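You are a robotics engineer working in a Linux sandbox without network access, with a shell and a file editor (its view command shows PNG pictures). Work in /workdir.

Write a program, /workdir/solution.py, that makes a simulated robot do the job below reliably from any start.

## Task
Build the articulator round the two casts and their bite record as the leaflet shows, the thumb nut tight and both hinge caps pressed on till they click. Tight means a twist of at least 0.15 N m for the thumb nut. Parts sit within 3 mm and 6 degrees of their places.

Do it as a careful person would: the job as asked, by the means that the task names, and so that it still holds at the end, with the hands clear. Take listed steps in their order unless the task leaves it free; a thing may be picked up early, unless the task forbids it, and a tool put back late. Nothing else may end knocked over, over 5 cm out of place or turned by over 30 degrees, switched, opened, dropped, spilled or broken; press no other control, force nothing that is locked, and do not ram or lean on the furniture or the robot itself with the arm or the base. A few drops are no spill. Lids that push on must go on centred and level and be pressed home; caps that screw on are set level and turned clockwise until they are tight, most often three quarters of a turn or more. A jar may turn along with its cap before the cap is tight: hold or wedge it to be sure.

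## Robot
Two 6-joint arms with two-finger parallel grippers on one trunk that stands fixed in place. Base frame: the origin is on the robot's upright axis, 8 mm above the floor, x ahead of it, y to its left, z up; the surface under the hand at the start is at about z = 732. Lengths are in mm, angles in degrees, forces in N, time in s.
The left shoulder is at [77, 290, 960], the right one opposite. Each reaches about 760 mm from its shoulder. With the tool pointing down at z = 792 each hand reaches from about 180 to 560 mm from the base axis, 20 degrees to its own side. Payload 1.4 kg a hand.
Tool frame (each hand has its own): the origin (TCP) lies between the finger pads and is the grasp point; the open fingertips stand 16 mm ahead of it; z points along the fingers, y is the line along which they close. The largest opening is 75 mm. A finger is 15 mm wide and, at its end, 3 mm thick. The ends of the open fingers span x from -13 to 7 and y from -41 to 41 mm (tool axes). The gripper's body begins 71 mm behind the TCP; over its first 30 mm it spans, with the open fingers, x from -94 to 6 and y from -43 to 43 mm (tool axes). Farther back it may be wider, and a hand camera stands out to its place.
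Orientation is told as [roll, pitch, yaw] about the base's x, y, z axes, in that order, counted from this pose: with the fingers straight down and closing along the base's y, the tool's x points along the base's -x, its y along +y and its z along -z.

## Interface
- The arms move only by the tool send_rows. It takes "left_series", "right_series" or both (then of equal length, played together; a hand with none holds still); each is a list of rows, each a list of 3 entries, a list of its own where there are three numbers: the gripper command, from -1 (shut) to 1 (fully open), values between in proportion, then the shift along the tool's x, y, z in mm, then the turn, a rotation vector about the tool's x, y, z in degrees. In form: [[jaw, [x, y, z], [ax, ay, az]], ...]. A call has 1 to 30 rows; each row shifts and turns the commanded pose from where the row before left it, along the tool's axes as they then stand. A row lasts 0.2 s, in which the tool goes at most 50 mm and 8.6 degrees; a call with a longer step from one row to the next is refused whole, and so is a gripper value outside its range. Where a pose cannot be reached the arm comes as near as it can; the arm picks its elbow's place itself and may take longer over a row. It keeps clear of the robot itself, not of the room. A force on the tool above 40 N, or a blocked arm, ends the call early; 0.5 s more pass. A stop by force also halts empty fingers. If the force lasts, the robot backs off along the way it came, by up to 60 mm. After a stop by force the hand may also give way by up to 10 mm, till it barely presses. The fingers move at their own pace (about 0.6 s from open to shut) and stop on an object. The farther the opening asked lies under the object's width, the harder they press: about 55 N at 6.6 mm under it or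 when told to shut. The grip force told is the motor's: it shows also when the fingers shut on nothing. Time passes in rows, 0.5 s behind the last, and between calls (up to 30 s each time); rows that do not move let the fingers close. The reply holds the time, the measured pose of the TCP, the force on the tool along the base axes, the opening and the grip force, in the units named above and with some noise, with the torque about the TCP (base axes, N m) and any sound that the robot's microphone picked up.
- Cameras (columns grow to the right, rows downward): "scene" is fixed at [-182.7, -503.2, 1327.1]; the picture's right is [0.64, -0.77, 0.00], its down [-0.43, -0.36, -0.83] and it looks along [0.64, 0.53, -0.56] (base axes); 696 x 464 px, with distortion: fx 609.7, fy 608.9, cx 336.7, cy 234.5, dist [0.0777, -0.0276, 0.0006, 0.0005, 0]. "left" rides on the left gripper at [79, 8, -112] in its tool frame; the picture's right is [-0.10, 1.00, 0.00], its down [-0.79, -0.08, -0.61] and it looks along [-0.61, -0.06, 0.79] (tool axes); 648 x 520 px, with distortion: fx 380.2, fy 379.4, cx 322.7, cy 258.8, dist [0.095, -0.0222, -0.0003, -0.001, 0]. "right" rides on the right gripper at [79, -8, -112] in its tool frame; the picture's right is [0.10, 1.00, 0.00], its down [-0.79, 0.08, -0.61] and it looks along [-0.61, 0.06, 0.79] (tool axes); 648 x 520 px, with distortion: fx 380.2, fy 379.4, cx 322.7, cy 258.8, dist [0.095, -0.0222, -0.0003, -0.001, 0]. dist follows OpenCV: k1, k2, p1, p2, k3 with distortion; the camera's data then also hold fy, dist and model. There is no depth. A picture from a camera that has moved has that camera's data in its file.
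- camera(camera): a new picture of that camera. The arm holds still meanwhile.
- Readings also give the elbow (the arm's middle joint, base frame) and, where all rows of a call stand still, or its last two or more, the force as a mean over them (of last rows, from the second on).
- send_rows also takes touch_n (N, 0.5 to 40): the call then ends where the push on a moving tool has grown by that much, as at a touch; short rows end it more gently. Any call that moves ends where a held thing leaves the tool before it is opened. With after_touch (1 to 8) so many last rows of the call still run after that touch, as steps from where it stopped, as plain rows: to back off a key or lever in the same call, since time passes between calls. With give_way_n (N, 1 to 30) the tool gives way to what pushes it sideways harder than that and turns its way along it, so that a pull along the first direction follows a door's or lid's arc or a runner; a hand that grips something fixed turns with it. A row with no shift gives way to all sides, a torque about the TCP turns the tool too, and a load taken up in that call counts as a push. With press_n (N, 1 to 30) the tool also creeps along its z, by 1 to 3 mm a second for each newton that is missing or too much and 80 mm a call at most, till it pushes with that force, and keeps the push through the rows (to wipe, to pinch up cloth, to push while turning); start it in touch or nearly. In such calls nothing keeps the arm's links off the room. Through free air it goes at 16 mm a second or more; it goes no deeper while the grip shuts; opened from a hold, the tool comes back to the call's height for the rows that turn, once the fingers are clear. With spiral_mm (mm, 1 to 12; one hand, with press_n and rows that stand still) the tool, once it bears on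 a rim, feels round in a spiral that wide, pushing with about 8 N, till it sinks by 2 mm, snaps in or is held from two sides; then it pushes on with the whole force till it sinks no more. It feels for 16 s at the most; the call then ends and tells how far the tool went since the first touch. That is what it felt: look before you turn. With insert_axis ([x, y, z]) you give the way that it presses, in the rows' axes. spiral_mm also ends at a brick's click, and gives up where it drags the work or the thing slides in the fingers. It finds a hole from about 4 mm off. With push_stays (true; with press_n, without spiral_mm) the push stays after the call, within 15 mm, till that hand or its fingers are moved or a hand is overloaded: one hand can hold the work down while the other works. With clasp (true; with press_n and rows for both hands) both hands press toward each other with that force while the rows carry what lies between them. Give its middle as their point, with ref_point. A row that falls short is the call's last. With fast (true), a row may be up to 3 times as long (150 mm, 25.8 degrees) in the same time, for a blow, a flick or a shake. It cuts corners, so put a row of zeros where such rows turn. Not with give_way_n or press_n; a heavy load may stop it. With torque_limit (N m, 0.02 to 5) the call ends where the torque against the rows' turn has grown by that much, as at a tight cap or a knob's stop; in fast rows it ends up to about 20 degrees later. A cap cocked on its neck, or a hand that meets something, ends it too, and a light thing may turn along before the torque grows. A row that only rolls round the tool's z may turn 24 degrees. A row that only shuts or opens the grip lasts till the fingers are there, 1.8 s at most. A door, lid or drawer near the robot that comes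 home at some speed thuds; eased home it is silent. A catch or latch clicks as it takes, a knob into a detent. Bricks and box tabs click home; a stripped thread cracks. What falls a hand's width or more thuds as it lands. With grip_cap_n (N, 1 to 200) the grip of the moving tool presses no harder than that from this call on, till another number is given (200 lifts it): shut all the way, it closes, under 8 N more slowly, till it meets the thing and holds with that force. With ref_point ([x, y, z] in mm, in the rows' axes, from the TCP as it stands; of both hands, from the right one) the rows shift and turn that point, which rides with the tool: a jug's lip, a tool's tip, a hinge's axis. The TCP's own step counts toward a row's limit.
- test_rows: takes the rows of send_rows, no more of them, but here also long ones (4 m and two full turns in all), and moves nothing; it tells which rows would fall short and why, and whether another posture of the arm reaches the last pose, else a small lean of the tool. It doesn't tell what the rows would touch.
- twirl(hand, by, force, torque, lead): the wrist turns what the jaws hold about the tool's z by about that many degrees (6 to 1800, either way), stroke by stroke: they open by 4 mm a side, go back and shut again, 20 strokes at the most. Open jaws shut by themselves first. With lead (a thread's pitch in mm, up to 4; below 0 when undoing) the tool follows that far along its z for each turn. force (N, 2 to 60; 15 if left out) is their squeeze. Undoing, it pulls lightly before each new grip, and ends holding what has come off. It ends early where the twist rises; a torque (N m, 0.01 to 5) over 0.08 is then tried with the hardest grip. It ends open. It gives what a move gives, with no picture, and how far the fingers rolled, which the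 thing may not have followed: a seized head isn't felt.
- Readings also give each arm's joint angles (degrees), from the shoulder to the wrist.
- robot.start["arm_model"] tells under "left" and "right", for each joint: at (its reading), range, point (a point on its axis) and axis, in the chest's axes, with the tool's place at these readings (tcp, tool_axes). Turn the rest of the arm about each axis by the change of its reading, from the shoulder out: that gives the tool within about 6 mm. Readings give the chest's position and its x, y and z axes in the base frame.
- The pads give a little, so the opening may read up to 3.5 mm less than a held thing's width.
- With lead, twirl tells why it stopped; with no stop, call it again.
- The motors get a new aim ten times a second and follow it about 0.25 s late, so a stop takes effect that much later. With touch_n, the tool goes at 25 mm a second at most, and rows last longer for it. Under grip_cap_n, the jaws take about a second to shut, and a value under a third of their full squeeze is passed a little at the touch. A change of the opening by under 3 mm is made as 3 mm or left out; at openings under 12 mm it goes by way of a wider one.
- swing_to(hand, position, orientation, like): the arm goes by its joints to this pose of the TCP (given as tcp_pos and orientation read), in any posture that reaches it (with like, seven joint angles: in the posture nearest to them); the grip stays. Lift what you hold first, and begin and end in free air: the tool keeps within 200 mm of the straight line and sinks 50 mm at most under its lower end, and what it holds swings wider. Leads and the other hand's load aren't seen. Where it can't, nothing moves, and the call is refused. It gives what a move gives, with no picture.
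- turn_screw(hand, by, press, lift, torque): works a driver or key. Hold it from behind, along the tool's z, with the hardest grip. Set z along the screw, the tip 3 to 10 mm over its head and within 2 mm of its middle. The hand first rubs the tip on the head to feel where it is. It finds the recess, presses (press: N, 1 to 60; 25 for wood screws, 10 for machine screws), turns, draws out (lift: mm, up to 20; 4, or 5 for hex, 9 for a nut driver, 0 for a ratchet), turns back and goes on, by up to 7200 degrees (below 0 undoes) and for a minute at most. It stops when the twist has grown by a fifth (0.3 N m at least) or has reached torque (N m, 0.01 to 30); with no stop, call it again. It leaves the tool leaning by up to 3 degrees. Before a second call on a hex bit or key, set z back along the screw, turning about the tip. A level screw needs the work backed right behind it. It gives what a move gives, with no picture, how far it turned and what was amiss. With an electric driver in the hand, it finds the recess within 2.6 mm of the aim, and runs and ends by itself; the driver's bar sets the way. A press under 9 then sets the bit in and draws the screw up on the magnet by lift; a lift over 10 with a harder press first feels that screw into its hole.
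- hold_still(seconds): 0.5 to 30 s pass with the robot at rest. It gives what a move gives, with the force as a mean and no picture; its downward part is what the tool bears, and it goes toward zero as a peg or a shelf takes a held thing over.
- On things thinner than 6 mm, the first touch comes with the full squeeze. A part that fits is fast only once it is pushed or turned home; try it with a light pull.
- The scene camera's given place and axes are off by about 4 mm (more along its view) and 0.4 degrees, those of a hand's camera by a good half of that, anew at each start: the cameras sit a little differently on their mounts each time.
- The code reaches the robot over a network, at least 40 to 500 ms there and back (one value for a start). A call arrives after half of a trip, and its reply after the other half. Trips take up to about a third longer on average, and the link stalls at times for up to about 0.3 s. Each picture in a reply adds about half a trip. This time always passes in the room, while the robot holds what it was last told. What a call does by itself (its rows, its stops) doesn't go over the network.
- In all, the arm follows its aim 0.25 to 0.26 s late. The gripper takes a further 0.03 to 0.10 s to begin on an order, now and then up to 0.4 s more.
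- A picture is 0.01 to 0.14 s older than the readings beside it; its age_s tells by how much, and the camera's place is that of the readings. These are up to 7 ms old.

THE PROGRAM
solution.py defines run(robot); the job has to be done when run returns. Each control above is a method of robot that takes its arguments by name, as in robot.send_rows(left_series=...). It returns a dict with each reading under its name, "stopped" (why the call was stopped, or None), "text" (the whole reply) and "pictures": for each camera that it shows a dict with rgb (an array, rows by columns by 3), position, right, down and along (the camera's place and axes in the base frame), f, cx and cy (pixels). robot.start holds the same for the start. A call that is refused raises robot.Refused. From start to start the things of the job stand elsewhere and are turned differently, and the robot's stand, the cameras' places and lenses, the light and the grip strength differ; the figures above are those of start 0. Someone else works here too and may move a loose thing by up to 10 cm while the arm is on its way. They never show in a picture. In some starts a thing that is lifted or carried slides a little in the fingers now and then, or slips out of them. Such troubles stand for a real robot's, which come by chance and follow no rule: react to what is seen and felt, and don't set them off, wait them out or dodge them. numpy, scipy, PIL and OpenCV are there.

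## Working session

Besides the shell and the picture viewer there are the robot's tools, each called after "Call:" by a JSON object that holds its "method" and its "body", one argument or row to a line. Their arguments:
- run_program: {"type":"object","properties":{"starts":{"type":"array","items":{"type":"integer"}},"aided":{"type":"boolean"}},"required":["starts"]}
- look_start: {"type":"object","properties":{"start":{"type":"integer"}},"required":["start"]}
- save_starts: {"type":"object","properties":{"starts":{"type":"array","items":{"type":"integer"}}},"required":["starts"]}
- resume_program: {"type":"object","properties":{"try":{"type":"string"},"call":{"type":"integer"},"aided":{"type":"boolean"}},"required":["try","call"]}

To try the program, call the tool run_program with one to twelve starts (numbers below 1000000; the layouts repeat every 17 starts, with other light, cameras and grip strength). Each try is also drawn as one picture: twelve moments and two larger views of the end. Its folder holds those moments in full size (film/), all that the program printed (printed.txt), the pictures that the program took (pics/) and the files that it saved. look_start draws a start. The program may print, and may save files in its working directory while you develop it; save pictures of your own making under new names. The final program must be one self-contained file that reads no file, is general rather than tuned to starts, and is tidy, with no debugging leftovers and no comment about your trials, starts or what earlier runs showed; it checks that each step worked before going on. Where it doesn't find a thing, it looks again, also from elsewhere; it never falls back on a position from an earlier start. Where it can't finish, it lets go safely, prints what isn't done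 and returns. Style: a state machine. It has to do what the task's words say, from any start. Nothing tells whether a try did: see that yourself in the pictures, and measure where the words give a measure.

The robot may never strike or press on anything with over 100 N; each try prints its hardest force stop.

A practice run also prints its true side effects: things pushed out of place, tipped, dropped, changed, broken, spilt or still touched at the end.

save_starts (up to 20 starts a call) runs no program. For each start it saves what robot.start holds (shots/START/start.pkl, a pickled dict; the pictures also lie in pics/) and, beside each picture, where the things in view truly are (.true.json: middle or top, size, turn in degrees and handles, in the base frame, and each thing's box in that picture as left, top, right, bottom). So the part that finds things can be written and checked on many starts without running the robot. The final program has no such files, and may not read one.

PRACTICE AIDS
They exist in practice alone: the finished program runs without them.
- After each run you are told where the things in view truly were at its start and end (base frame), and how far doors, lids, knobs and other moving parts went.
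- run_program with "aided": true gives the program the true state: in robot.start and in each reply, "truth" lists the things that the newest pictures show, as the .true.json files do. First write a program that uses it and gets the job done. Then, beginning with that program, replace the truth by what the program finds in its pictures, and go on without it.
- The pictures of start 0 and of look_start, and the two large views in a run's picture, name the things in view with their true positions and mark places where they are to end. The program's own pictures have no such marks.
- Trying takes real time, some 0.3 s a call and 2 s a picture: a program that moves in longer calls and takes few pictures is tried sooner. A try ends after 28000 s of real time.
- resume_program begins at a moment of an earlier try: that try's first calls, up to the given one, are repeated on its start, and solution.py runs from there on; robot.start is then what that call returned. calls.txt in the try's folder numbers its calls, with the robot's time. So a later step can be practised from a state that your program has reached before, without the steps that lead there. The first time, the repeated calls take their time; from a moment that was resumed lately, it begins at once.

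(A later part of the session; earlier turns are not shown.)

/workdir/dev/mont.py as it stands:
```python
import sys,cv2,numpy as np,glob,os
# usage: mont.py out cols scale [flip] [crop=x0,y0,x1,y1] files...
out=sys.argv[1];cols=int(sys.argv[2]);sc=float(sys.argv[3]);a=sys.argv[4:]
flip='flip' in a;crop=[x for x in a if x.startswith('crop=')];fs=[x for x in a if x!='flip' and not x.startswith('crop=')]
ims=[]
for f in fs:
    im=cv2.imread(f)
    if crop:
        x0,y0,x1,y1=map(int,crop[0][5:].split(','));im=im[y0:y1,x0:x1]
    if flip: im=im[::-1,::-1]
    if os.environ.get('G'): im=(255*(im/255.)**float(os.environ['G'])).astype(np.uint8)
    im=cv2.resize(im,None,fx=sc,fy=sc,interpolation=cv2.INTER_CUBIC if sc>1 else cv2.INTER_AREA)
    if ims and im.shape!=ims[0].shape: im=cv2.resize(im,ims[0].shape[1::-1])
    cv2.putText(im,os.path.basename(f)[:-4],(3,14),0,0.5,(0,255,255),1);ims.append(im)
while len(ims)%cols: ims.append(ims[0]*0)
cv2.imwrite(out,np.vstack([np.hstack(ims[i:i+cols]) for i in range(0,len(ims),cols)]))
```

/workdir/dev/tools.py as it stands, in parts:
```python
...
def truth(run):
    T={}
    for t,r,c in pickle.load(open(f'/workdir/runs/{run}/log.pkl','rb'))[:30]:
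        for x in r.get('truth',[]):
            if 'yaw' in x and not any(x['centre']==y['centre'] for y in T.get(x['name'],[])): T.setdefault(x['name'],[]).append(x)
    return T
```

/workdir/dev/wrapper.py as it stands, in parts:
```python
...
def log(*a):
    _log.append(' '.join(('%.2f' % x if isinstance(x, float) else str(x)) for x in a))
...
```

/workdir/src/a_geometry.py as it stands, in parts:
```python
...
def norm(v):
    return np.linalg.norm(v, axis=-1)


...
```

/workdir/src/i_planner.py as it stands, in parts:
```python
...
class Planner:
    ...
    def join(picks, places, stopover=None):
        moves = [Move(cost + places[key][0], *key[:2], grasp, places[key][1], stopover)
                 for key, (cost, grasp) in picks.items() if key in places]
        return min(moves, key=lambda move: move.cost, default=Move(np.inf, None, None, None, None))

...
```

```bash
cd /workdir; grep "^[A-Z]\|TRUTH\|SETB\|send_rows\|Error\|twist\|press\|seat err" runs/019_start0/log.txt | sed 's/  */ /g' | cut -c1-220 | tail -70
```

```text
TIGHTEN thumb nut #458 t=0 cpu=0
 TRUTH nut [412 93 859] 147 cast [412 93 828] -90 reco [409 94 796] -90 arm [402 93 841] -90 fram [402 94 746] -90
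 TRUTH nut [412 93 859] 147 cast [412 93 828] -90 reco [409 94 796] -90 arm [402 93 841] -90 fram [402 94 746] -90
 TRUTH nut [412 93 859] -76 cast [411 93 828] -92 reco [409 94 796] -91 arm [401 93 841] -90 fram [402 94 746] -90
 TRUTH nut [412 93 858] 61 cast [411 93 828] -93 reco [409 94 796] -92 arm [401 93 841] -90 fram [402 94 746] -90
 TRUTH nut [412 93 857] -162 cast [411 93 828] -94 reco [409 94 796] -92 arm [401 93 841] -90 fram [402 94 746] -90
 TRUTH nut [412 93 857] -22 cast [412 93 828] -94 reco [409 94 796] -93 arm [402 93 841] -90 fram [402 94 746] -90
 TRUTH nut [412 94 856] 126 cast [412 94 828] -95 reco [409 95 796] -94 arm [402 93 841] -90 fram [402 94 746] -90
 TRUTH nut [412 94 856] -97 cast [412 94 828] -96 reco [409 95 796] -94 arm [402 93 841] -90 fram [402 94 746] -90
 TRUTH nut [412 95 855] 39 cast [412 95 828] -97 reco [409 95 796] -95 arm [401 94 841] -91 fram [402 94 746] -90
 TRUTH nut [412 95 854] 177 cast [412 95 828] -98 reco [409 95 796] -95 arm [402 94 841] -92 fram [402 94 746] -90
 TRUTH nut [412 96 854] -47 cast [412 96 828] -98 reco [409 95 796] -96 arm [402 95 841] -92 fram [402 94 746] -90
 #553 send_rows {'stopped': 'stopped in row 18 (left hand): the torque grew by the amount asked; the commanded pose is now the measured one', 'stopped in row 18 (left hand)': 'the torque grew by the amount asked; the com
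 twist #554 moved [-0.2 -0.05 -0.07 -0.02 0.06 -0.1 ] lag [ 0.27 2.08 1.35 -0.71 -0.7 -1.88] F [-1.1 1.3 4.6] T [0.01 0.07 0.04] h 1.61 23.80
 twist #555 moved [ 0.04 0.01 0. 0. -0.01 -0.1 ] lag [ 0.17 2.19 1.31 -0.69 -0.75 -1.89] F [-1.9 0.5 5.4] T [0.03 0.01 0.05] h 1.61 23.80
VERIFY thumb nut #558 t=1102 cpu=6
 TRUTH nut [412 97 854] 132 cast [412 97 829] -99 reco [409 95 797] -96 arm [402 96 841] -93 fram [402 94 746] -90
 seat error [ 0.57 1.51 -0.16 -2.57 0.27 -0.24]
CHOOSE thumb nut #559 t=1102 cpu=6
PLAN left cap #559 t=1102 cpu=6
APPROACH left cap #559 t=1102 cpu=6
GRIP left cap #565 t=1116 cpu=6
LIFT left cap #574 t=1132 cpu=6
CARRY left cap #576 t=1135 cpu=6
INSERT left cap #579 t=1146 cpu=7
PRESS left cap #589 t=1161 cpu=7
 press #591 moved [-1. 0.38 -0.48 0.09 0.25 -0. ] lag [ 0.05 2.33 1.85 4.21 -0.13 -0.03] F [-0.8 0.6 7.9] T [ 0.01 -0.03 0.04] h 0.79 26.00
 press #592 moved [-1.04 0.64 -0.54 0.2 0.25 -0.05] lag [ 0.03 3.57 2.76 6.4 -0.21 -0.01] F [-0.6 -1.4 10.2] T [-0.03 -0.09 -0.02] h 0.24 26.00
 #593 send_rows {'heard': 'snap'}
 press #593 moved [-2.21 0.81 -2.11 0.22 0.6 -0.01] lag [-0. 4.63 3.64 8.32 -0.07 -0.17] F [-0.9 0.6 16.2] T [-0.14 -0.07 0. ] h -1.88 26.00
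 press #594 moved [-1.58 0.53 -1.07 0.11 0.33 -0.01] lag [-0.08 5.98 4.43 10.43 -0.22 -0.17] F [-1.5 0.6 19.7] T [-0.14 -0.19 -0.03] h -2.96 26.00
 press #595 moved [-3.03 1.15 -4.64 0.3 0.77 -0.02] lag [ 0. 6.69 5.12 12.44 -0.29 -0.14] F [-1.7 0.7 21.7] T [-0.16 -0.27 0.04] h -7.60 26.00
 press #596 moved [-1.44 0.56 -2.16 0.14 0.32 -0.03] lag [-0.01 8.06 6.02 14.15 -0.35 -0.18] F [-0.2 0.5 26.9] T [-0.19 -0.24 -0.01] h -9.76 26.00
 press #597 moved [-0.36 0.21 -0.42 0.08 0.07 -0.08] lag [ 0. 9.32 7.04 15.78 -0.47 -0.14] F [-0.3 0. 30.6] T [-0.16 -0.28 0.05] h -10.18 26.00
 press #598 moved [-0.58 0.27 -0.76 0.08 0.18 0.01] lag [-0.01 10.42 7.96 17.6 -0.59 -0.25] F [-1.1 0.3 33.9] T [-0.15 -0.34 0.01] h -10.93 26.00
RELEASE left cap #599 t=1174 cpu=7
VERIFY left cap #601 t=1178 cpu=8
 seat error [0.78 0.24 0.85 0.54 0.46 0.16]
CHOOSE left cap #602 t=1178 cpu=8
PLAN right cap #602 t=1178 cpu=8
APPROACH right cap #602 t=1178 cpu=8
GRIP right cap #606 t=1188 cpu=8
LIFT right cap #616 t=1206 cpu=8
CARRY right cap #618 t=1208 cpu=8
INSERT right cap #621 t=1218 cpu=9
PRESS right cap #632 t=1234 cpu=9
 press #634 moved [-1.22 0.82 -0.66 0.23 0.3 -0.05] lag [-0.02 2.56 1.91 4.14 -0.07 0.08] F [-1.3 0.4 4.5] T [-0.03 -0.09 0.04] h 0.76 28.20
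 press #635 moved [-0.64 0.71 -0.92 0.2 0.16 -0. ] lag [ 0.01 3.93 2.74 6.49 -0.04 -0.06] F [ 0.8 -1.3 8.7] T [-0.06 -0.11 0.01] h -0.17 28.20
 press #636 moved [-1.25 0.92 -1.28 0.27 0.32 -0.05] lag [-0.13 5.22 3.73 8.42 0.01 -0.06] F [-0.7 0.9 13.9] T [-0.07 -0.12 -0.01] h -1.47 28.20
 #637 send_rows {'heard': 'snap'}
 press #637 moved [-0.38 0.33 -1.72 0.16 0.16 -0.09] lag [ 0.04 6.41 4.64 10.77 0.03 -0.05] F [-1.6 0.9 17. ] T [-0.13 -0.28 0.06] h -3.20 28.20
 press #638 moved [-1.93 1.49 -3. 0.32 0.37 0.01] lag [-0.11 7.81 5.2 12.71 -0.06 -0.15] F [-1.2 0. 21.5] T [-0.13 -0.23 0.01] h -6.22 28.20
 press #639 moved [-1.86 0.53 -4.65 0.42 0.56 -0.14] lag [-0.08 8.67 6.4 14.38 -0.04 -0.11] F [ 0.3 0.1 24. ] T [-0.18 -0.21 0.04] h -10.90 28.20
 press #640 moved [-0.46 0.45 -0.92 0.14 0.14 -0. ] lag [ 0.06 10.35 7.28 15.93 -0.08 -0.18] F [-0.2 -0.1 29.1] T [-0.21 -0.21 0.05] h -11.83 28.20
 press #641 moved [-0.41 0.54 -0.87 0.17 0.12 -0.01] lag [ 0.02 11.65 8.16 17.77 -0.14 -0.17] F [-0.5 1. 32.2] T [-0.27 -0.24 0.05] h -12.71 28.20
RELEASE right cap #642 t=1248 cpu=9
VERIFY right cap #644 t=1251 cpu=9
 seat error [ 0.02 -0.3 0.38 -0.3 0.01 -0.06]
CHOOSE right cap #645 t=1251 cpu=10
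PLAN incisal pin #645 t=1251 cpu=10
APPROACH incisal pin #645 t=1251 cpu=10
GRIP incisal pin #651 t=1267 cpu=10
LIFT incisal pin #656 t=1276 cpu=10
CARRY incisal pin #658 t=1279 cpu=10
INSERT incisal pin #661 t=1289 cpu=10
 SETBACK Setback('it does not go in')
RECOVER incisal pin #829 t=1559 cpu=18
FINISH incisal pin #830 t=1559 cpu=18
```

```bash
cd /workdir && ls runs/019_start0/v0[5-7]* | tr '\n' ' '; python3 dev/mont.py /tmp/m.png 3 0.6 runs/019_start0/v0583.jpg runs/019_start0/v0602.jpg runs/019_start0/v0645.jpg runs/019_start0/v0658.jpg runs/019_start0/v0662.jpg runs/019_start0/v0830.jpg;  awk '/^INSERT left cap/{p=1} /^PRESS/{p=0} /^INSERT incisal pin/{p=1} p' runs/019_start0/log.txt | sed 's/  */ /g; s/dq \[[^]]*\]//' | cut -c1-170 | head -62
```

```text
runs/019_start0/v0500.jpg runs/019_start0/v0509.jpg runs/019_start0/v0517.jpg runs/019_start0/v0526.jpg runs/019_start0/v0538.jpg runs/019_start0/v0549.jpg runs/019_start0/v0559.jpg runs/019_start0/v0565.jpg runs/019_start0/v0568.jpg runs/019_start0/v0576.jpg runs/019_start0/v0580.jpg runs/019_start0/v0582.jpg runs/019_start0/v0602.jpg runs/019_start0/v0606.jpg runs/019_start0/v0609.jpg runs/019_start0/v0618.jpg runs/019_start0/v0622.jpg runs/019_start0/v0624.jpg runs/019_start0/v0645.jpg runs/019_start0/v0651.jpg runs/019_start0/v0653.jpg runs/019_start0/v0658.jpg runs/019_start0/v0662.jpg runs/019_start0/v0665.jpg runs/019_start0/v0689.jpg runs/019_start0/v0700.jpg runs/019_start0/v0708.jpg runs/019_start0/v0720.jpg runs/019_start0/v0729.jpg runs/019_start0/v0744.jpg runs/019_start0/v0752.jpg runs/019_start0/v0760.jpg runs/019_start0/v0773.jpg runs/019_start0/v0783.jpg runs/019_start0/v0793.jpg INSERT left cap #579 t=1146 cpu=7
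 look #580 p16 l 0.4s llea 80/49, ssta 97/31, ucas 81/26, lpos 75/73, aarm 77/52, tnut 79/99, lcap 94/79
 surprise left cap [-0.84 0.26 -3.37 0.21 0.24 -0. ]
 to target [-2.7 -1.97 19.34 -0.41 0.71 0.04]
 look #582 p17 l 0.3s llea 85/44, ssta 94/27, !ucas 42/25, lpos 74/72, aarm 74/50, tnut 79/99, lcap 92/79
 surprise left cap [-0.06 0.02 0.02 -0.02 0.04 -0. ]
 to target [ 0.34 -2.06 10.77 -0.37 -0.04 -0.08]
 creep #583 [ 0.3 1.8 0.6 0.2 -0.4 0.1] -> [-0.1 -0. 0.6 -0.2 -0.2 -0.2]  F [ 0.1 0. -0.9]
 creep #584 [-0.9 0.2 -3.7 -0.1 0.2 -0.2] -> [-0.1 -0.1 -0.1 -0.3 -0.3 -0.2]  F [-1.5 0.1 0.4] push 0.0 h 7.10
 creep #585 [-0.1 -0.1 -5. -0.3 -0.3 -0.2] -> [-1.2 0.3 -0.2 -0.1 0.1 -0.2]  F [-1.1 -0.2 1.4] push 0.0 h 2.28
 creep #586 [-1.2 0.3 -3.3 -0.1 0.1 -0.2] -> [-1.2 0.3 -3.1 -0.1 0.1 -0.2]  F [-1.8 0.9 1.3] push 0.0 h 2.15
 creep #587 [-1.2 0.3 -3.1 -0.1 0.1 -0.2] -> [-0.9 0.2 -2.6 -0.2 0. -0.2]  F [-2.2 2.1 3.5] push 2.5 h 1.63
 creep #588 [-0.9 0.2 -2.6 -0.2 0. -0.2] -> [-0.7 0.1 -1.9 -0.2 0.1 -0.2]  F [-1.2 0.3 8. ] push 5.0 h 0.93
INSERT incisal pin #661 t=1289 cpu=10
 look #662 p28 r 0.4s llea 84/33, ucas 69/50, lpos 86/30, aarm 77/71, tnut 93/99, lcap 99/100, rcap 99/84, ipin 99/81
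 surprise incisal pin [ 0.42 0.66 -0.01 0.37 -0.23 -0. ]
 to target [ -7.24 2.29 108.13 0.77 0.4 -0.15]
 creep #663 [ 6.9 -1.6 -12.5 -0.4 -0.7 0.2] -> [ 3.1 -0.4 -0.2 -0. -0.3 -0.1]  F [-1.7 -2. -1.3]
 creep #664 [ 3.1 -0.4 -0.2 -0. -0.3 -0.1] -> [ 0.6 1.3 -0.2 0.3 0.2 0.1]  F [-0.1 0.2 0. ]
 look #665 p29 r 0.4s llea 86/32, ucas 65/58, lpos 88/30, aarm 74/74, tnut 95/99, lcap 99/100, rcap 99/100, ipin 94/81
 surprise incisal pin [ 0.29 0.52 -0. 0.29 -0.16 0. ]
 to target [-0.03 -0.59 95.67 0.37 -0.7 -0.21]
 creep #666 [-0.2 1.3 0. -0. 0.4 0.2] -> [-0.1 -1.6 -1.5 -0.4 0.3 0.1]  F [-2.1 -2.7 -2. ]
 creep #667 [-0.1 -1.6 -1.5 -0.4 0.3 0.1] -> [ 0.6 -0.6 -1.4 -0.2 0.2 0.1]  F [-1.5 -1.8 -2. ]
 creep #668 [ 0.6 -0.6 -1.4 -0.2 0.2 0.1] -> [ 1. -0. -0.5 -0.1 0.1 0.1]  F [-2. -2.8 -2. ]
 creep #669 [ 0.5 -0.7 -5.2 -0.5 0.3 0.1] -> [ 0.1 -1.2 2.4 0. 0. 0.1]  F [ 0.4 0.1 -0.3] push 0.0 h 88.58
 creep #670 [ 0.1 -1.2 -5. 0. 0. 0.1] -> [ 0. -1.2 2.9 0.1 -0. 0.1]  F [1.4 0.9 0.4] push 0.0 h 80.68
 creep #671 [ 0. -1.2 -5. 0.1 -0. 0.1] -> [ 0.2 -0.8 3.2 -0. 0.1 0.1]  F [ 0.8 0.6 -1.1] push 0.0 h 72.48
 creep #672 [ 0.2 -0.8 -5. -0. 0.1 0.1] -> [ 0. -0.5 2.6 0. 0.1 0.1]  F [-0.5 -0.5 -0.8] push 0.0 h 64.85
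 creep #673 [ 0. -0.5 -5. 0. 0.1 0.1] -> [ 0.1 -1. 0.7 -0. 0.2 0.1]  F [0.7 1.4 0.4] push 0.0 h 59.19
 creep #674 [ 0.1 -1. -5. -0. 0.2 0.1] -> [ 0.4 -0.9 0.8 -0. 0.2 0.1]  F [-0.5 -0.6 -0.6] push 0.0 h 53.35
 creep #675 [ 0.4 -0.9 -5. -0. 0.2 0.1] -> [ 0.4 -1.1 -0.8 -0.1 0.2 0.1]  F [ 0.2 -0.6 -0.6] push 0.0 h 49.16
 creep #676 [ 0.4 -1.1 -5. -0.1 0.2 0.1] -> [0.1 0. 1.4 0.3 0.2 0.2]  F [-2.6 -1. 0.6] push 0.0 h 42.78
 creep #677 [ 0.1 0. -5. 0.3 0.2 0.2] -> [-0.1 -0.7 -0.1 0.1 0.3 0.1]  F [-1. -0.9 -0.5] push 0.0 h 37.92
 creep #678 [-0.1 -0.7 -5. 0.1 0.3 0.1] -> [ 0.3 -1.1 -2.8 -0. 0.3 0.1]  F [ 0.3 0.2 -0.2] push 0.0 h 35.76
 creep #679 [ 0.3 -1.1 -5. -0. 0.3 0.1] -> [ 0.8 -0.5 2.4 0.3 -0. 0.1]  F [ 0.1 -0.4 -0.6] push 0.0 h 28.41
 creep #680 [ 0.8 -0.5 -5. 0.3 -0. 0.1] -> [ 0.5 -0.2 0.4 0.2 0.1 0.2]  F [-0.2 0.4 -0.8] push 0.0 h 22.97
 creep #681 [ 0.5 -0.2 -5. 0.2 0.1 0.2] -> [-0.1 -1. -2.6 0. 0.3 0.2]  F [ 0.4 -0.9 -0.9] push 0.0 h 20.54
 creep #682 [-0.1 -1. -5. 0. 0.3 0.2] -> [-0. -0.9 1. 0.1 0.2 0.2]  F [-0.9 -1.2 -0.1] push 0.0 h 14.57
 creep #683 [-0. -0.9 -5. 0.1 0.2 0.2] -> [ 0.2 -1.3 -2.4 0. 0.3 0.2]  F [ 0.1 -0.7 -0.3] push 0.0 h 12.00
 creep #684 [ 0.2 -1.3 -5. 0. 0.3 0.2] -> [ 1.2 -0.4 1.7 0.2 -0.2 0.2]  F [-0.9 -1. 0.2] push 0.0 h 5.27
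 creep #685 [ 1.2 -0.4 -5. 0.2 -0.2 0.2] -> [ 0.4 -1.4 -4. -0. -0. 0.2]  F [-0.5 -0.5 1.3] push 0.0 h 4.31
 creep #686 [ 0.4 -1.4 -5. -0. -0. 0.2] -> [ 0.7 -1.8 -4.2 -0.1 0. 0.2]  F [-0.2 -0.8 5.6] push 2.5 h 3.51
 creep #687 [ 0.7 -1.8 -4.5 -0.1 0. 0.2] -> [ 0.8 -1.5 -4.2 -0. 0.1 0.2]  F [-0.6 -1. 6.6] push 5.0 h 3.22
 look #689 p30 r 0.3s ffra 84/37, itab 97/93, mpla 95/53, lcas 95/69, brec 96/48, !ucas 45/54, rpos 94/52, aarm 80/68, tnut 88/99, lcap 97/100, ipin 93/63
 surprise frame [-0.53 1.13 0.69 0.19 0.09 -0. ]
 surprise incisal pin [ 0.05 0.04 0.02 0.05 -0.04 0. ]
 to target [ 0.94 0.58 3.31 0.11 -0.37 -0.2 ]
 creep #690 [-0. 0.7 4.5 0.2 0.1 0.2] -> [-0.1 0.6 3.7 0.3 0.1 0.2]  F [ 1.3 1.9 -0.3]
 creep #691 [-0.1 0.6 3.7 0.3 0.1 0.2] -> [-0.3 0.3 2.4 0.2 0.2 0.2]  F [ 0.7 0.7 -0.2]
 creep #692 [-0.3 0.3 2.4 0.2 0.2 0.2] -> [0.3 0.9 1.5 0.2 0.1 0.2]  F [ 0.1 0.8 -0.4]
 creep #693 [0.3 0.9 1.5 0.2 0.1 0.2] -> [0.4 0.9 1.5 0.2 0.1 0.2]  F [-0.3 0.1 -1. ]
 creep #694 [0.4 0.9 1.5 0.2 0.1 0.2] -> [0.4 0.9 1.3 0.2 0.1 0.2]  F [ 0.7 0.8 -0.8]
 creep #695 [-0.5 -0.4 -3.3 -0.2 0.3 0.2] -> [-0.2 0. -1.1 0. 0.2 0.2]  F [-1.6 -1.8 -1.3] push 0.0 h 4.25
 creep #696 [-0.2 0. -5. 0. 0.2 0.2] -> [-0.3 -0.3 -4.5 0. 0.2 0.3]  F [-0.5 -1.3 0.8] push 0.0 h 3.77
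 creep #697 [-0.3 -0.3 -4.8 0. 0.2 0.3] -> [-0.3 -0.4 -4.5 0. 0.2 0.3]  F [-0.5 -2. 2.9] push 2.5 h 3.48
 creep #698 [-0.3 -0.4 -4.5 0. 0.2 0.3] -> [-0.2 -0.3 -4. 0.1 0.1 0.3]  F [-1.4 -1.9 5.2] push 5.0 h 3.05
 look #700 p31 r 0.4s ffra 85/37, itab 98/93, mpla 95/53, lcas 96/69, brec 96/48, !ucas 44/54, rpos 96/51, aarm 84/69, tnut 86/99, lcap 97/100, ipin 92/61
 surprise frame [-0.26 0.53 0.52 0.09 0.02 0.02]
 surprise incisal pin [-0.01 -0.04 0.02 -0. -0. 0. ]
 to target [ 1.4 0.95 3.3 0.04 -0.25 -0.33]
 creep #701 [ 0.4 0.3 3.7 0.3 -0. 0.3] -> [ 0.8 0.8 0.4 0.3 -0. 0.3]  F [ 0.5 0.8 -1.3][ WARN:0@0.014] global loadsave.cpp:275 findDecoder imread_('runs/019_start0/v0583.jpg'): can't open/read file: check file path/integrity
Traceback (most recent call last):
  File "/workdir/dev/mont.py", line 12, in <module>
    im=cv2.resize(im,None,fx=sc,fy=sc,interpolation=cv2.INTER_CUBIC if sc>1 else cv2.INTER_AREA)
cv2.error: OpenCV(4.12.0) /io/opencv/modules/imgproc/src/resize.cpp:4208: error: (-215:Assertion failed) !ssize.empty() in function 'resize'
```

```bash
cd /workdir && python3 dev/mont.py /tmp/m.png 3 0.55 runs/019_start0/v0582.jpg runs/019_start0/v0602.jpg runs/019_start0/v0645.jpg runs/019_start0/v0658.jpg runs/019_start0/v0665.jpg runs/019_start0/v0689.jpg
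```

```text
(no output)
```

View /tmp/m.png

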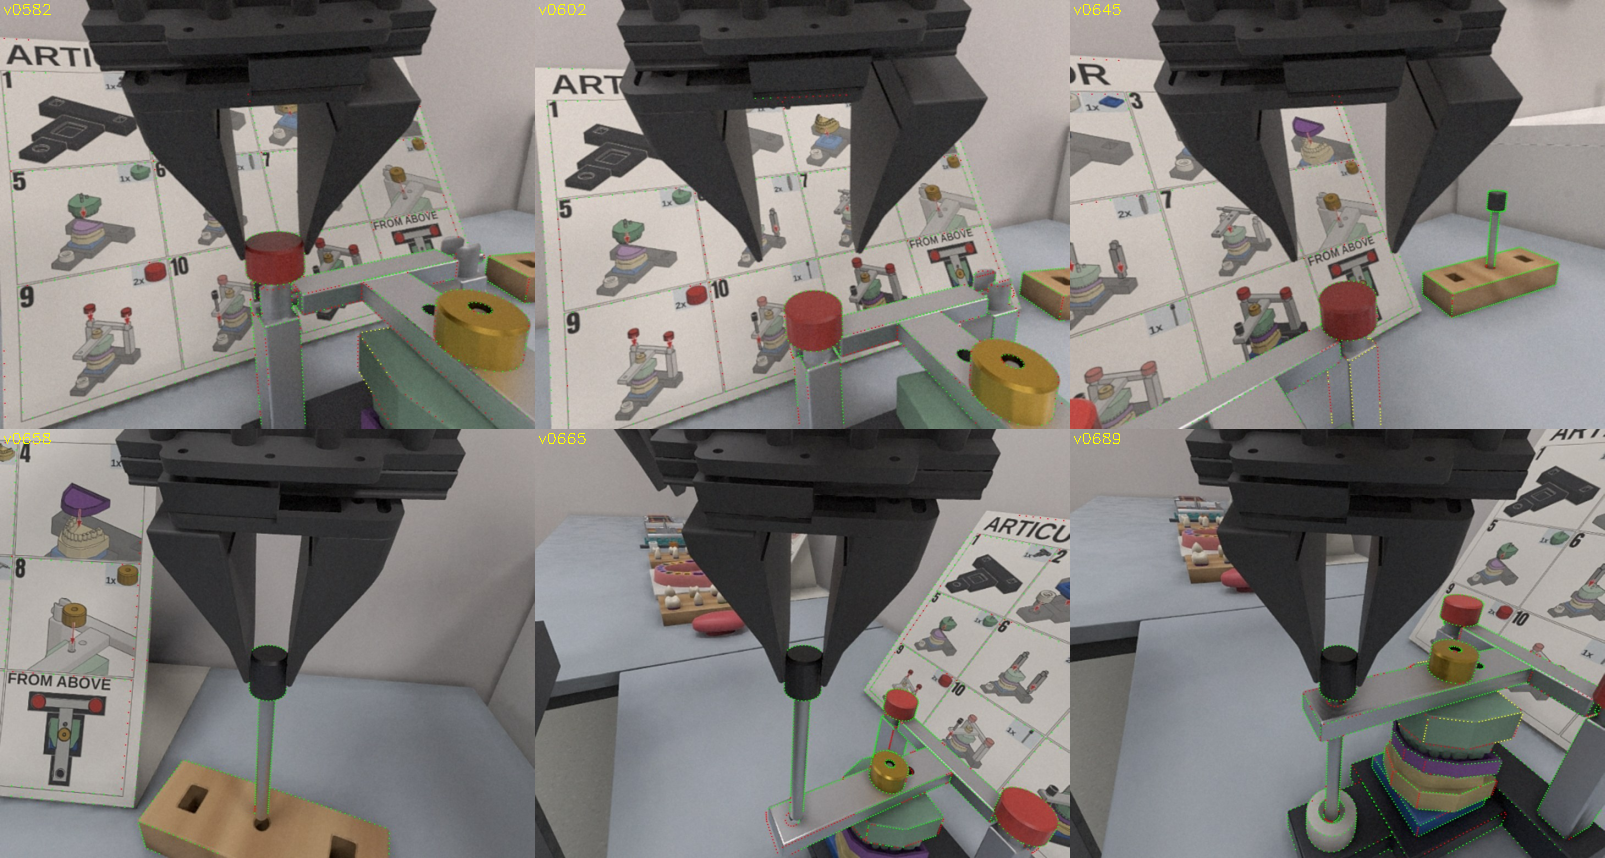

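```bash
cd /workdir && cat > dev/truth.py <<'E'
"""python3 dev/truth.py run [from [to]] : true poses of parts on the frame (frame axes, minus nominal), printed when they change; 'end' = last only"""
import pickle,sys,numpy as np
NOM={'incisal table':(-62.5,0,7),'mounting plate':(9,0,6),'yellow lower cast':(8.5,0,29),'bite record':(7,0,50),'green upper cast':(8.5,0,82),'fork post':(66,55,51),'articulator arm':(-1,0,94),'thumb nut':(9,0,107),'hinge cap':(66,55,109),'incisal pin':(-62.5,0,69)}
def states(run):
    calls=pickle.load(open(f'/workdir/runs/{run}/calls.pkl','rb'));fr=None;st={}
    first=int(open(f'/workdir/runs/{run}/log.txt').readline().split('#')[1].split()[0])
    for i,(n,k,r) in enumerate(calls):
        if n!='camera' or 'truth' not in r: continue
        for t in r['truth']:
            if t['name']=='articulator frame': fr=t
        if not fr: continue
        a=np.radians(fr['yaw']+90);R=np.array([[np.cos(a),np.sin(a),0],[-np.sin(a),np.cos(a),0],[0,0,1]])
        for t in r['truth']:
            if t['name'] not in NOM: continue
            p=R@(np.array(t['centre'])-fr['centre']);nom=np.array(NOM[t['name']],float);name=t['name'].split()[-1][:3] if 'cast' not in t['name'] else t['name'].split()[1][:3]
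            if nom[1]: name=('L' if p[1]>0 else 'R')+name;nom[1]*=np.sign(p[1])
            per=180 if name[-3:] in('pos','pla') else 360
            if np.linalg.norm(p-nom)<14: st[name]=(*np.round(p-nom).astype(int).tolist(),0 if name[-3:] in('tab','nut','cap','pin') else int((t['yaw']-fr['yaw']+per/2)%per-per/2),int(t['tilt']))
        st['frame']=(*[int(v) for v in fr['centre']],int(fr['yaw']),0)
        yield first+i+1,dict(st)
fmt=lambda k,v:'%s %d,%d,%d%s%s'%(k,*v[:3],' y%d'%v[3] if v[3] else '',' t%d'%v[4] if v[4] else '')
if __name__=='__main__':
    if sys.argv[1]=='end':
        for run in sys.argv[2:]:
            run=run.rstrip('/').split('/')[-1];n,st=list(states(run))[-1];print(run,' | '.join(fmt(k,v) for k,v in st.items() if k!='frame'))
    else:
        a,b=(list(map(int,sys.argv[2:]))+[9999])[:2] if len(sys.argv)>2 else (0,9999);old={}
        for n,st in states(sys.argv[1]):
            if not a<=n<=b: continue
            ch=[fmt(k,v) for k,v in st.items() if old.get(k)!=v];old=st
            if ch: print(n,' | '.join(ch))
E
python3 dev/truth.py 019_start0 549 720; python3 dev/truth.py end runs/015_start[0235]
```

```text
549 tab 0,0,0 | pla 0,0,0 | low 0,0,0 y-1 | rec 0,1,0 y-6 | upp 2,2,0 y-8 t1 | Lpos 1,0,1 t1 | Rpos 0,1,0 y-1 | arm 1,1,1 y-2 t1 | nut 1,2,1 t1 | frame 402,94,746 y-90
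559 rec 0,1,1 y-6 t1 | upp 2,3,1 y-9 t2 | Lpos 2,0,1 t2 | Rpos 0,1,1 y-1 t1 | arm 1,2,1 y-3 t2 | nut 1,3,1 t2
582 Lcap 3,-1,10 t1
602 upp 2,2,0 y-7 | Lpos 1,0,1 t1 | Rpos 0,1,0 y-1 | arm 1,1,0 y-1 | nut 1,2,0 | Lcap 1,0,0 t1
624 Rcap -1,2,8 t2
645 upp 0,2,0 y-6 | Rpos 0,0,0 y-1 | arm 1,1,0 | Lcap 0,0,0 | Rcap 0,0,0
662 rec 0,1,0 y-4 | Lpos 0,0,0
689 rec 0,1,0 y-5 | upp 0,2,0 y-7 | arm 1,1,0 y-1 | Lcap 1,0,0 | pin 2,2,0 t1
700 arm 1,1,0 | nut 0,2,0 | Lcap 0,0,0 | pin 0,1,0 t1
708 pin 2,2,0 t1
720 pla 0,0,0 y-1 | arm 0,1,0 y-1 | pin 0,1,0 t1
015_start0 tab 0,0,0 | pla 0,0,0 | low 0,0,0 | rec 0,0,0 | upp 2,-1,0 | Rpos 1,1,0 | Lpos 0,0,0 | arm 1,-1,1 t1 | nut 1,-1,6
015_start2 tab 0,1,0 | pla 1,1,0 | low 2,0,0 | rec -1,-1,0 | upp 1,-1,0 y-1 | Lpos 0,1,0 | Rpos 0,0,0 | arm 0,-1,0 | nut 0,-1,6
015_start3 tab 0,0,0 | pla 1,0,0 y1 | low 2,0,-1 | rec 0,-1,0 y1 | upp 2,-2,-1 y1 | Lpos 0,0,0 | Rpos 1,1,0 y1 t1 | arm 1,-2,0 y1 | nut 1,-3,6
015_start5 tab -1,0,0 | pla 0,1,0 | low 1,1,-1 | rec 0,1,0 | upp 3,1,-1 | Lpos 0,1,0 | Rpos 0,1,0 | arm 1,1,0 | nut 2,1,6
```

```bash
cd /workdir && for s in 0 3 5; do awk '/^INSERT (upper cast|bite rec)/{p=1} /^CHOOSE/{p=0} p' runs/015_start$s/log.txt | grep "INSERT\|push\|seat err\|to target" | sed 's/  */ /g; s/dq \[[^]]*\]//; s/creep #[0-9]* \[[^]]*\]//' | cut -c1-120; done
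```

```text
INSERT bite record #164 t=296 cpu=9
 to target [-1.04 0.07 21.2 -0. -0.12 0.11]
 to target [ 0.46 -1.16 5.44 -0.2 -0.36 0.02]
  -> [ 0.7 0.1 0.7 -0.2 -0. 0. ]  F [-0.6 0.1 0. ] push 0.0 h 1.75
  -> [ 0.2 0.5 -1.6 -0.2 0. 0. ]  F [-2. 1.9 1.5] push 0.0 h 0.63
  -> [-0. 0.8 -2.5 -0.2 0.1 0.1]  F [-1. 0.9 1.2] push 0.0 h 0.66
  -> [ 0.1 1. -2.5 -0.2 0.1 0.1]  F [-2. 1.9 3.1] push 2.5 h 0.64
  -> [ 0.1 1. -2.2 -0.2 0.1 0.1]  F [-0.2 1.1 5.4] push 5.0 h 0.33
 seat error [-0.04 -0.54 0.51 -0. 0.62 -0.05]
INSERT upper cast #196 t=354 cpu=11
 to target [ 0.37 2.85 15.56 0.54 0.11 0.23]
 to target [ 3.4 -1.61 9.29 -0.63 -0.64 0.27]
  -> [ 0.2 -0.1 -0.9 0.3 -0. -0.3]  F [-2.1 0.8 -1.6] push 0.0 h 3.42
  -> [-3. 1.5 -1.2 0.6 0.5 -0.3]  F [-1.2 0.6 1.4] push 2.5 h 0.25
  -> [-1. 0.5 -2.6 0.4 0. -0.3]  F [-3. 0.7 -0.9] push 0.0 h 0.38
  -> [-1.4 0.7 -2.3 0.4 0.1 -0.3]  F [-3. 1.1 1.1] push 2.5 h 0.15
  -> [-1.7 0.6 -1.8 0.3 0. -0.3]  F [-3.2 2. 3.7] push 5.0 h -0.51
 seat error [ 2.49 -1.65 0.26 -0.24 0.09 -0.01]
INSERT bite record #154 t=299 cpu=11
 to target [-4.43 -4.46 21.12 0.04 0.31 -0.32]
 to target [ 2.55 0.26 4.9 0.28 -0.72 0.03]
  -> [-4. 2.1 -7.7 0.4 1. -0. ]  F [-2.3 0.8 -0.9] push 0.0 h 10.23
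  -> [ 4.3 -2. 1.7 -0.5 -0.9 -0. ]  F [-5.1 2.8 -0.4] push 2.5 h 3.54
  -> [ 0.7 -0.5 -1.7 -0.2 -0.1 -0.1]  F [-0.7 0.3 -0.2] push 0.0 h 0.72
  -> [-0.2 -0.1 -3.2 -0.1 0.1 -0.1]  F [-5.1 3. -0.7] push 0.0 h 1.40
  -> [ 0.6 -0.6 -0.9 -0.2 -0.2 -0.1]  F [-4.7 2.8 0. ] push 2.5 h -0.20
  -> [ 0.1 -0.4 -2.8 -0.1 -0.1 -0.1]  F [-1. -0.1 0.5] push 0.0 h 0.06
  -> [ 0.4 -0.6 -1.8 -0.2 -0.1 -0.1]  F [ 2.7 -0.4 6. ] push 2.5 h -0.62
  -> [ 0.6 -0.6 -1.9 -0.1 -0. -0.1]  F [ 2.9 -1.6 6.7] push 5.0 h -1.19
 seat error [ 1.23 0.56 0.82 -0.05 0.03 -0.01]
INSERT upper cast #191 t=373 cpu=13
 to target [ 2.86 -1.66 17.26 0.25 -2.78 -0.48]
 to target [ 1.26 -2.33 7.74 -0.36 -0.5 -0.04]
  -> [-1.6 1.5 -4.8 0.2 0.6 -0.1]  F [-3.2 1.9 -0.6] push 0.0 h 7.34
  -> [ 1.5 -0.4 1.3 -0.3 -0.3 -0.1]  F [-1.8 1.5 -0.3] push 2.5 h 1.05
  -> [ 1.4 -0.3 -2.4 -0.3 -0.2 -0.1]  F [ 1.1 -0.9 3.4] push 0.0 h 0.96
  -> [ 1.5 -0.4 -2.2 -0.3 -0.2 -0.1]  F [1.2 0.1 4. ] push 2.5 h 0.69
  -> [ 1.6 -0.4 -2. -0.3 -0.3 -0.1]  F [ 0.9 -1.1 4.4] push 5.0 h 0.20
 seat error [-1.27 -0.3 1.38 -0.11 0.53 0.19]
INSERT bite record #145 t=309 cpu=11
 to target [-0.83 3.58 18.91 0.18 0.29 0.05]
 to target [ 2.07 0.81 8.77 -0.34 -0.51 -0.04]
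  -> [ 0.5 -0. 1.1 0.4 -0.5 0.1]  F [-1.8 0.8 0.6] push 0.0 h 1.36
  -> [-0.7 0.7 -2.4 0.6 -0.2 0.1]  F [-1. 0.2 0.6] push 0.0 h 1.27
  -> [-0.5 0.7 -2.1 0.6 -0.3 0.1]  F [-0.2 0.8 3.3] push 2.5 h 0.86
  -> [-0.3 0.3 -1.5 0.4 -0.3 0.1]  F [-3.4 0.8 5.9] push 5.0 h -0.10
 seat error [ 0.01 -0.3 0.76 -0.07 -0.36 -0.25]
INSERT upper cast #172 t=375 cpu=13
 to target [ 0.24 1.69 21.36 -0.17 0.05 0.44]
 to target [ 0.48 -1.54 8.87 -0.47 -0.5 -0.15]
  -> [-1. 0.4 1.8 -0.1 0.2 0.1]  F [-0.7 0.5 -2.2] push 0.0 h 0.74
  -> [-1.4 0.6 -2.5 -0.1 0.3 0.1]  F [ 0. 0. -0.2] push 0.0 h 0.71
  -> [-1.1 0.5 -2.1 -0.1 0.2 0.1]  F [0.6 0.3 3.7] push 2.5 h 0.31
  -> [-1. 0.4 -2. -0.1 0.2 0.1]  F [ 2.1 -0.2 6.7] push 5.0 h -0.18
 seat error [ 1.92 -1.23 0.59 0.12 0.01 0.11]
```

```bash
cd /workdir && ls ex5 | tr '\n' ' ' | cut -c1-900; python3 dev/mont.py /tmp/m.png 3 2.2 flip crop=200,130,440,330 runs/015_start0/pics/155_left.png runs/015_start0/pics/182_left.png runs/015_start0/pics/199_left.png 2>&1 | tail -1; ls runs/015_start0/pics | grep png | sed -n 28,45p | tr '\n' ' '
```

```text
articarm_105r.png articarm_107r.png articarm_109r.png articarm_111r.png biterec_068l.png biterec_070l.png biterec_072l.png biterec_074l.png fingefin_152r.png fingefin_154r.png fingefin_156r.png fingefin_159r.png fingefin_161r.png forkpos_125r.png forkpos_127r.png forkpos_129r.png framefra_028l.png framefra_030l.png framefra_032l.png framefra_034l.png framefra_036l.png framefra_038l.png framefra_040l.png framefra_042l.png framefra_044l.png greencas_048l.png greencas_050l.png greencas_052l.png greencas_054l.png hingecap_115r.png hingecap_117r.png hingecap_119r.png hingecap_121r.png incispin_133r.png incispin_135r.png incispin_137r.png incispin_139r.png incistab_058l.png incistab_060l.png incistab_062l.png incistab_064l.png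 leaflea_003l.png leaflea_005l.png leaflea_007l.png leaflea_009l.png leaflea_011l.png leaflea_013l.png leaflea_015l.png leaflea_017l.png leaflea_019l.png leaflea_021l.png
TypeError: 'NoneType' object is not subscriptable
114_left.png 117_left.png 125_left.png 140_left.png 147_right.png 151_right.png 159_right.png 163_right.png 166_right.png 181_right.png 187_left.png 189_left.png 194_left.png 198_left.png 201_left.png 217_left.png 223_left.png 225_left.png 
```

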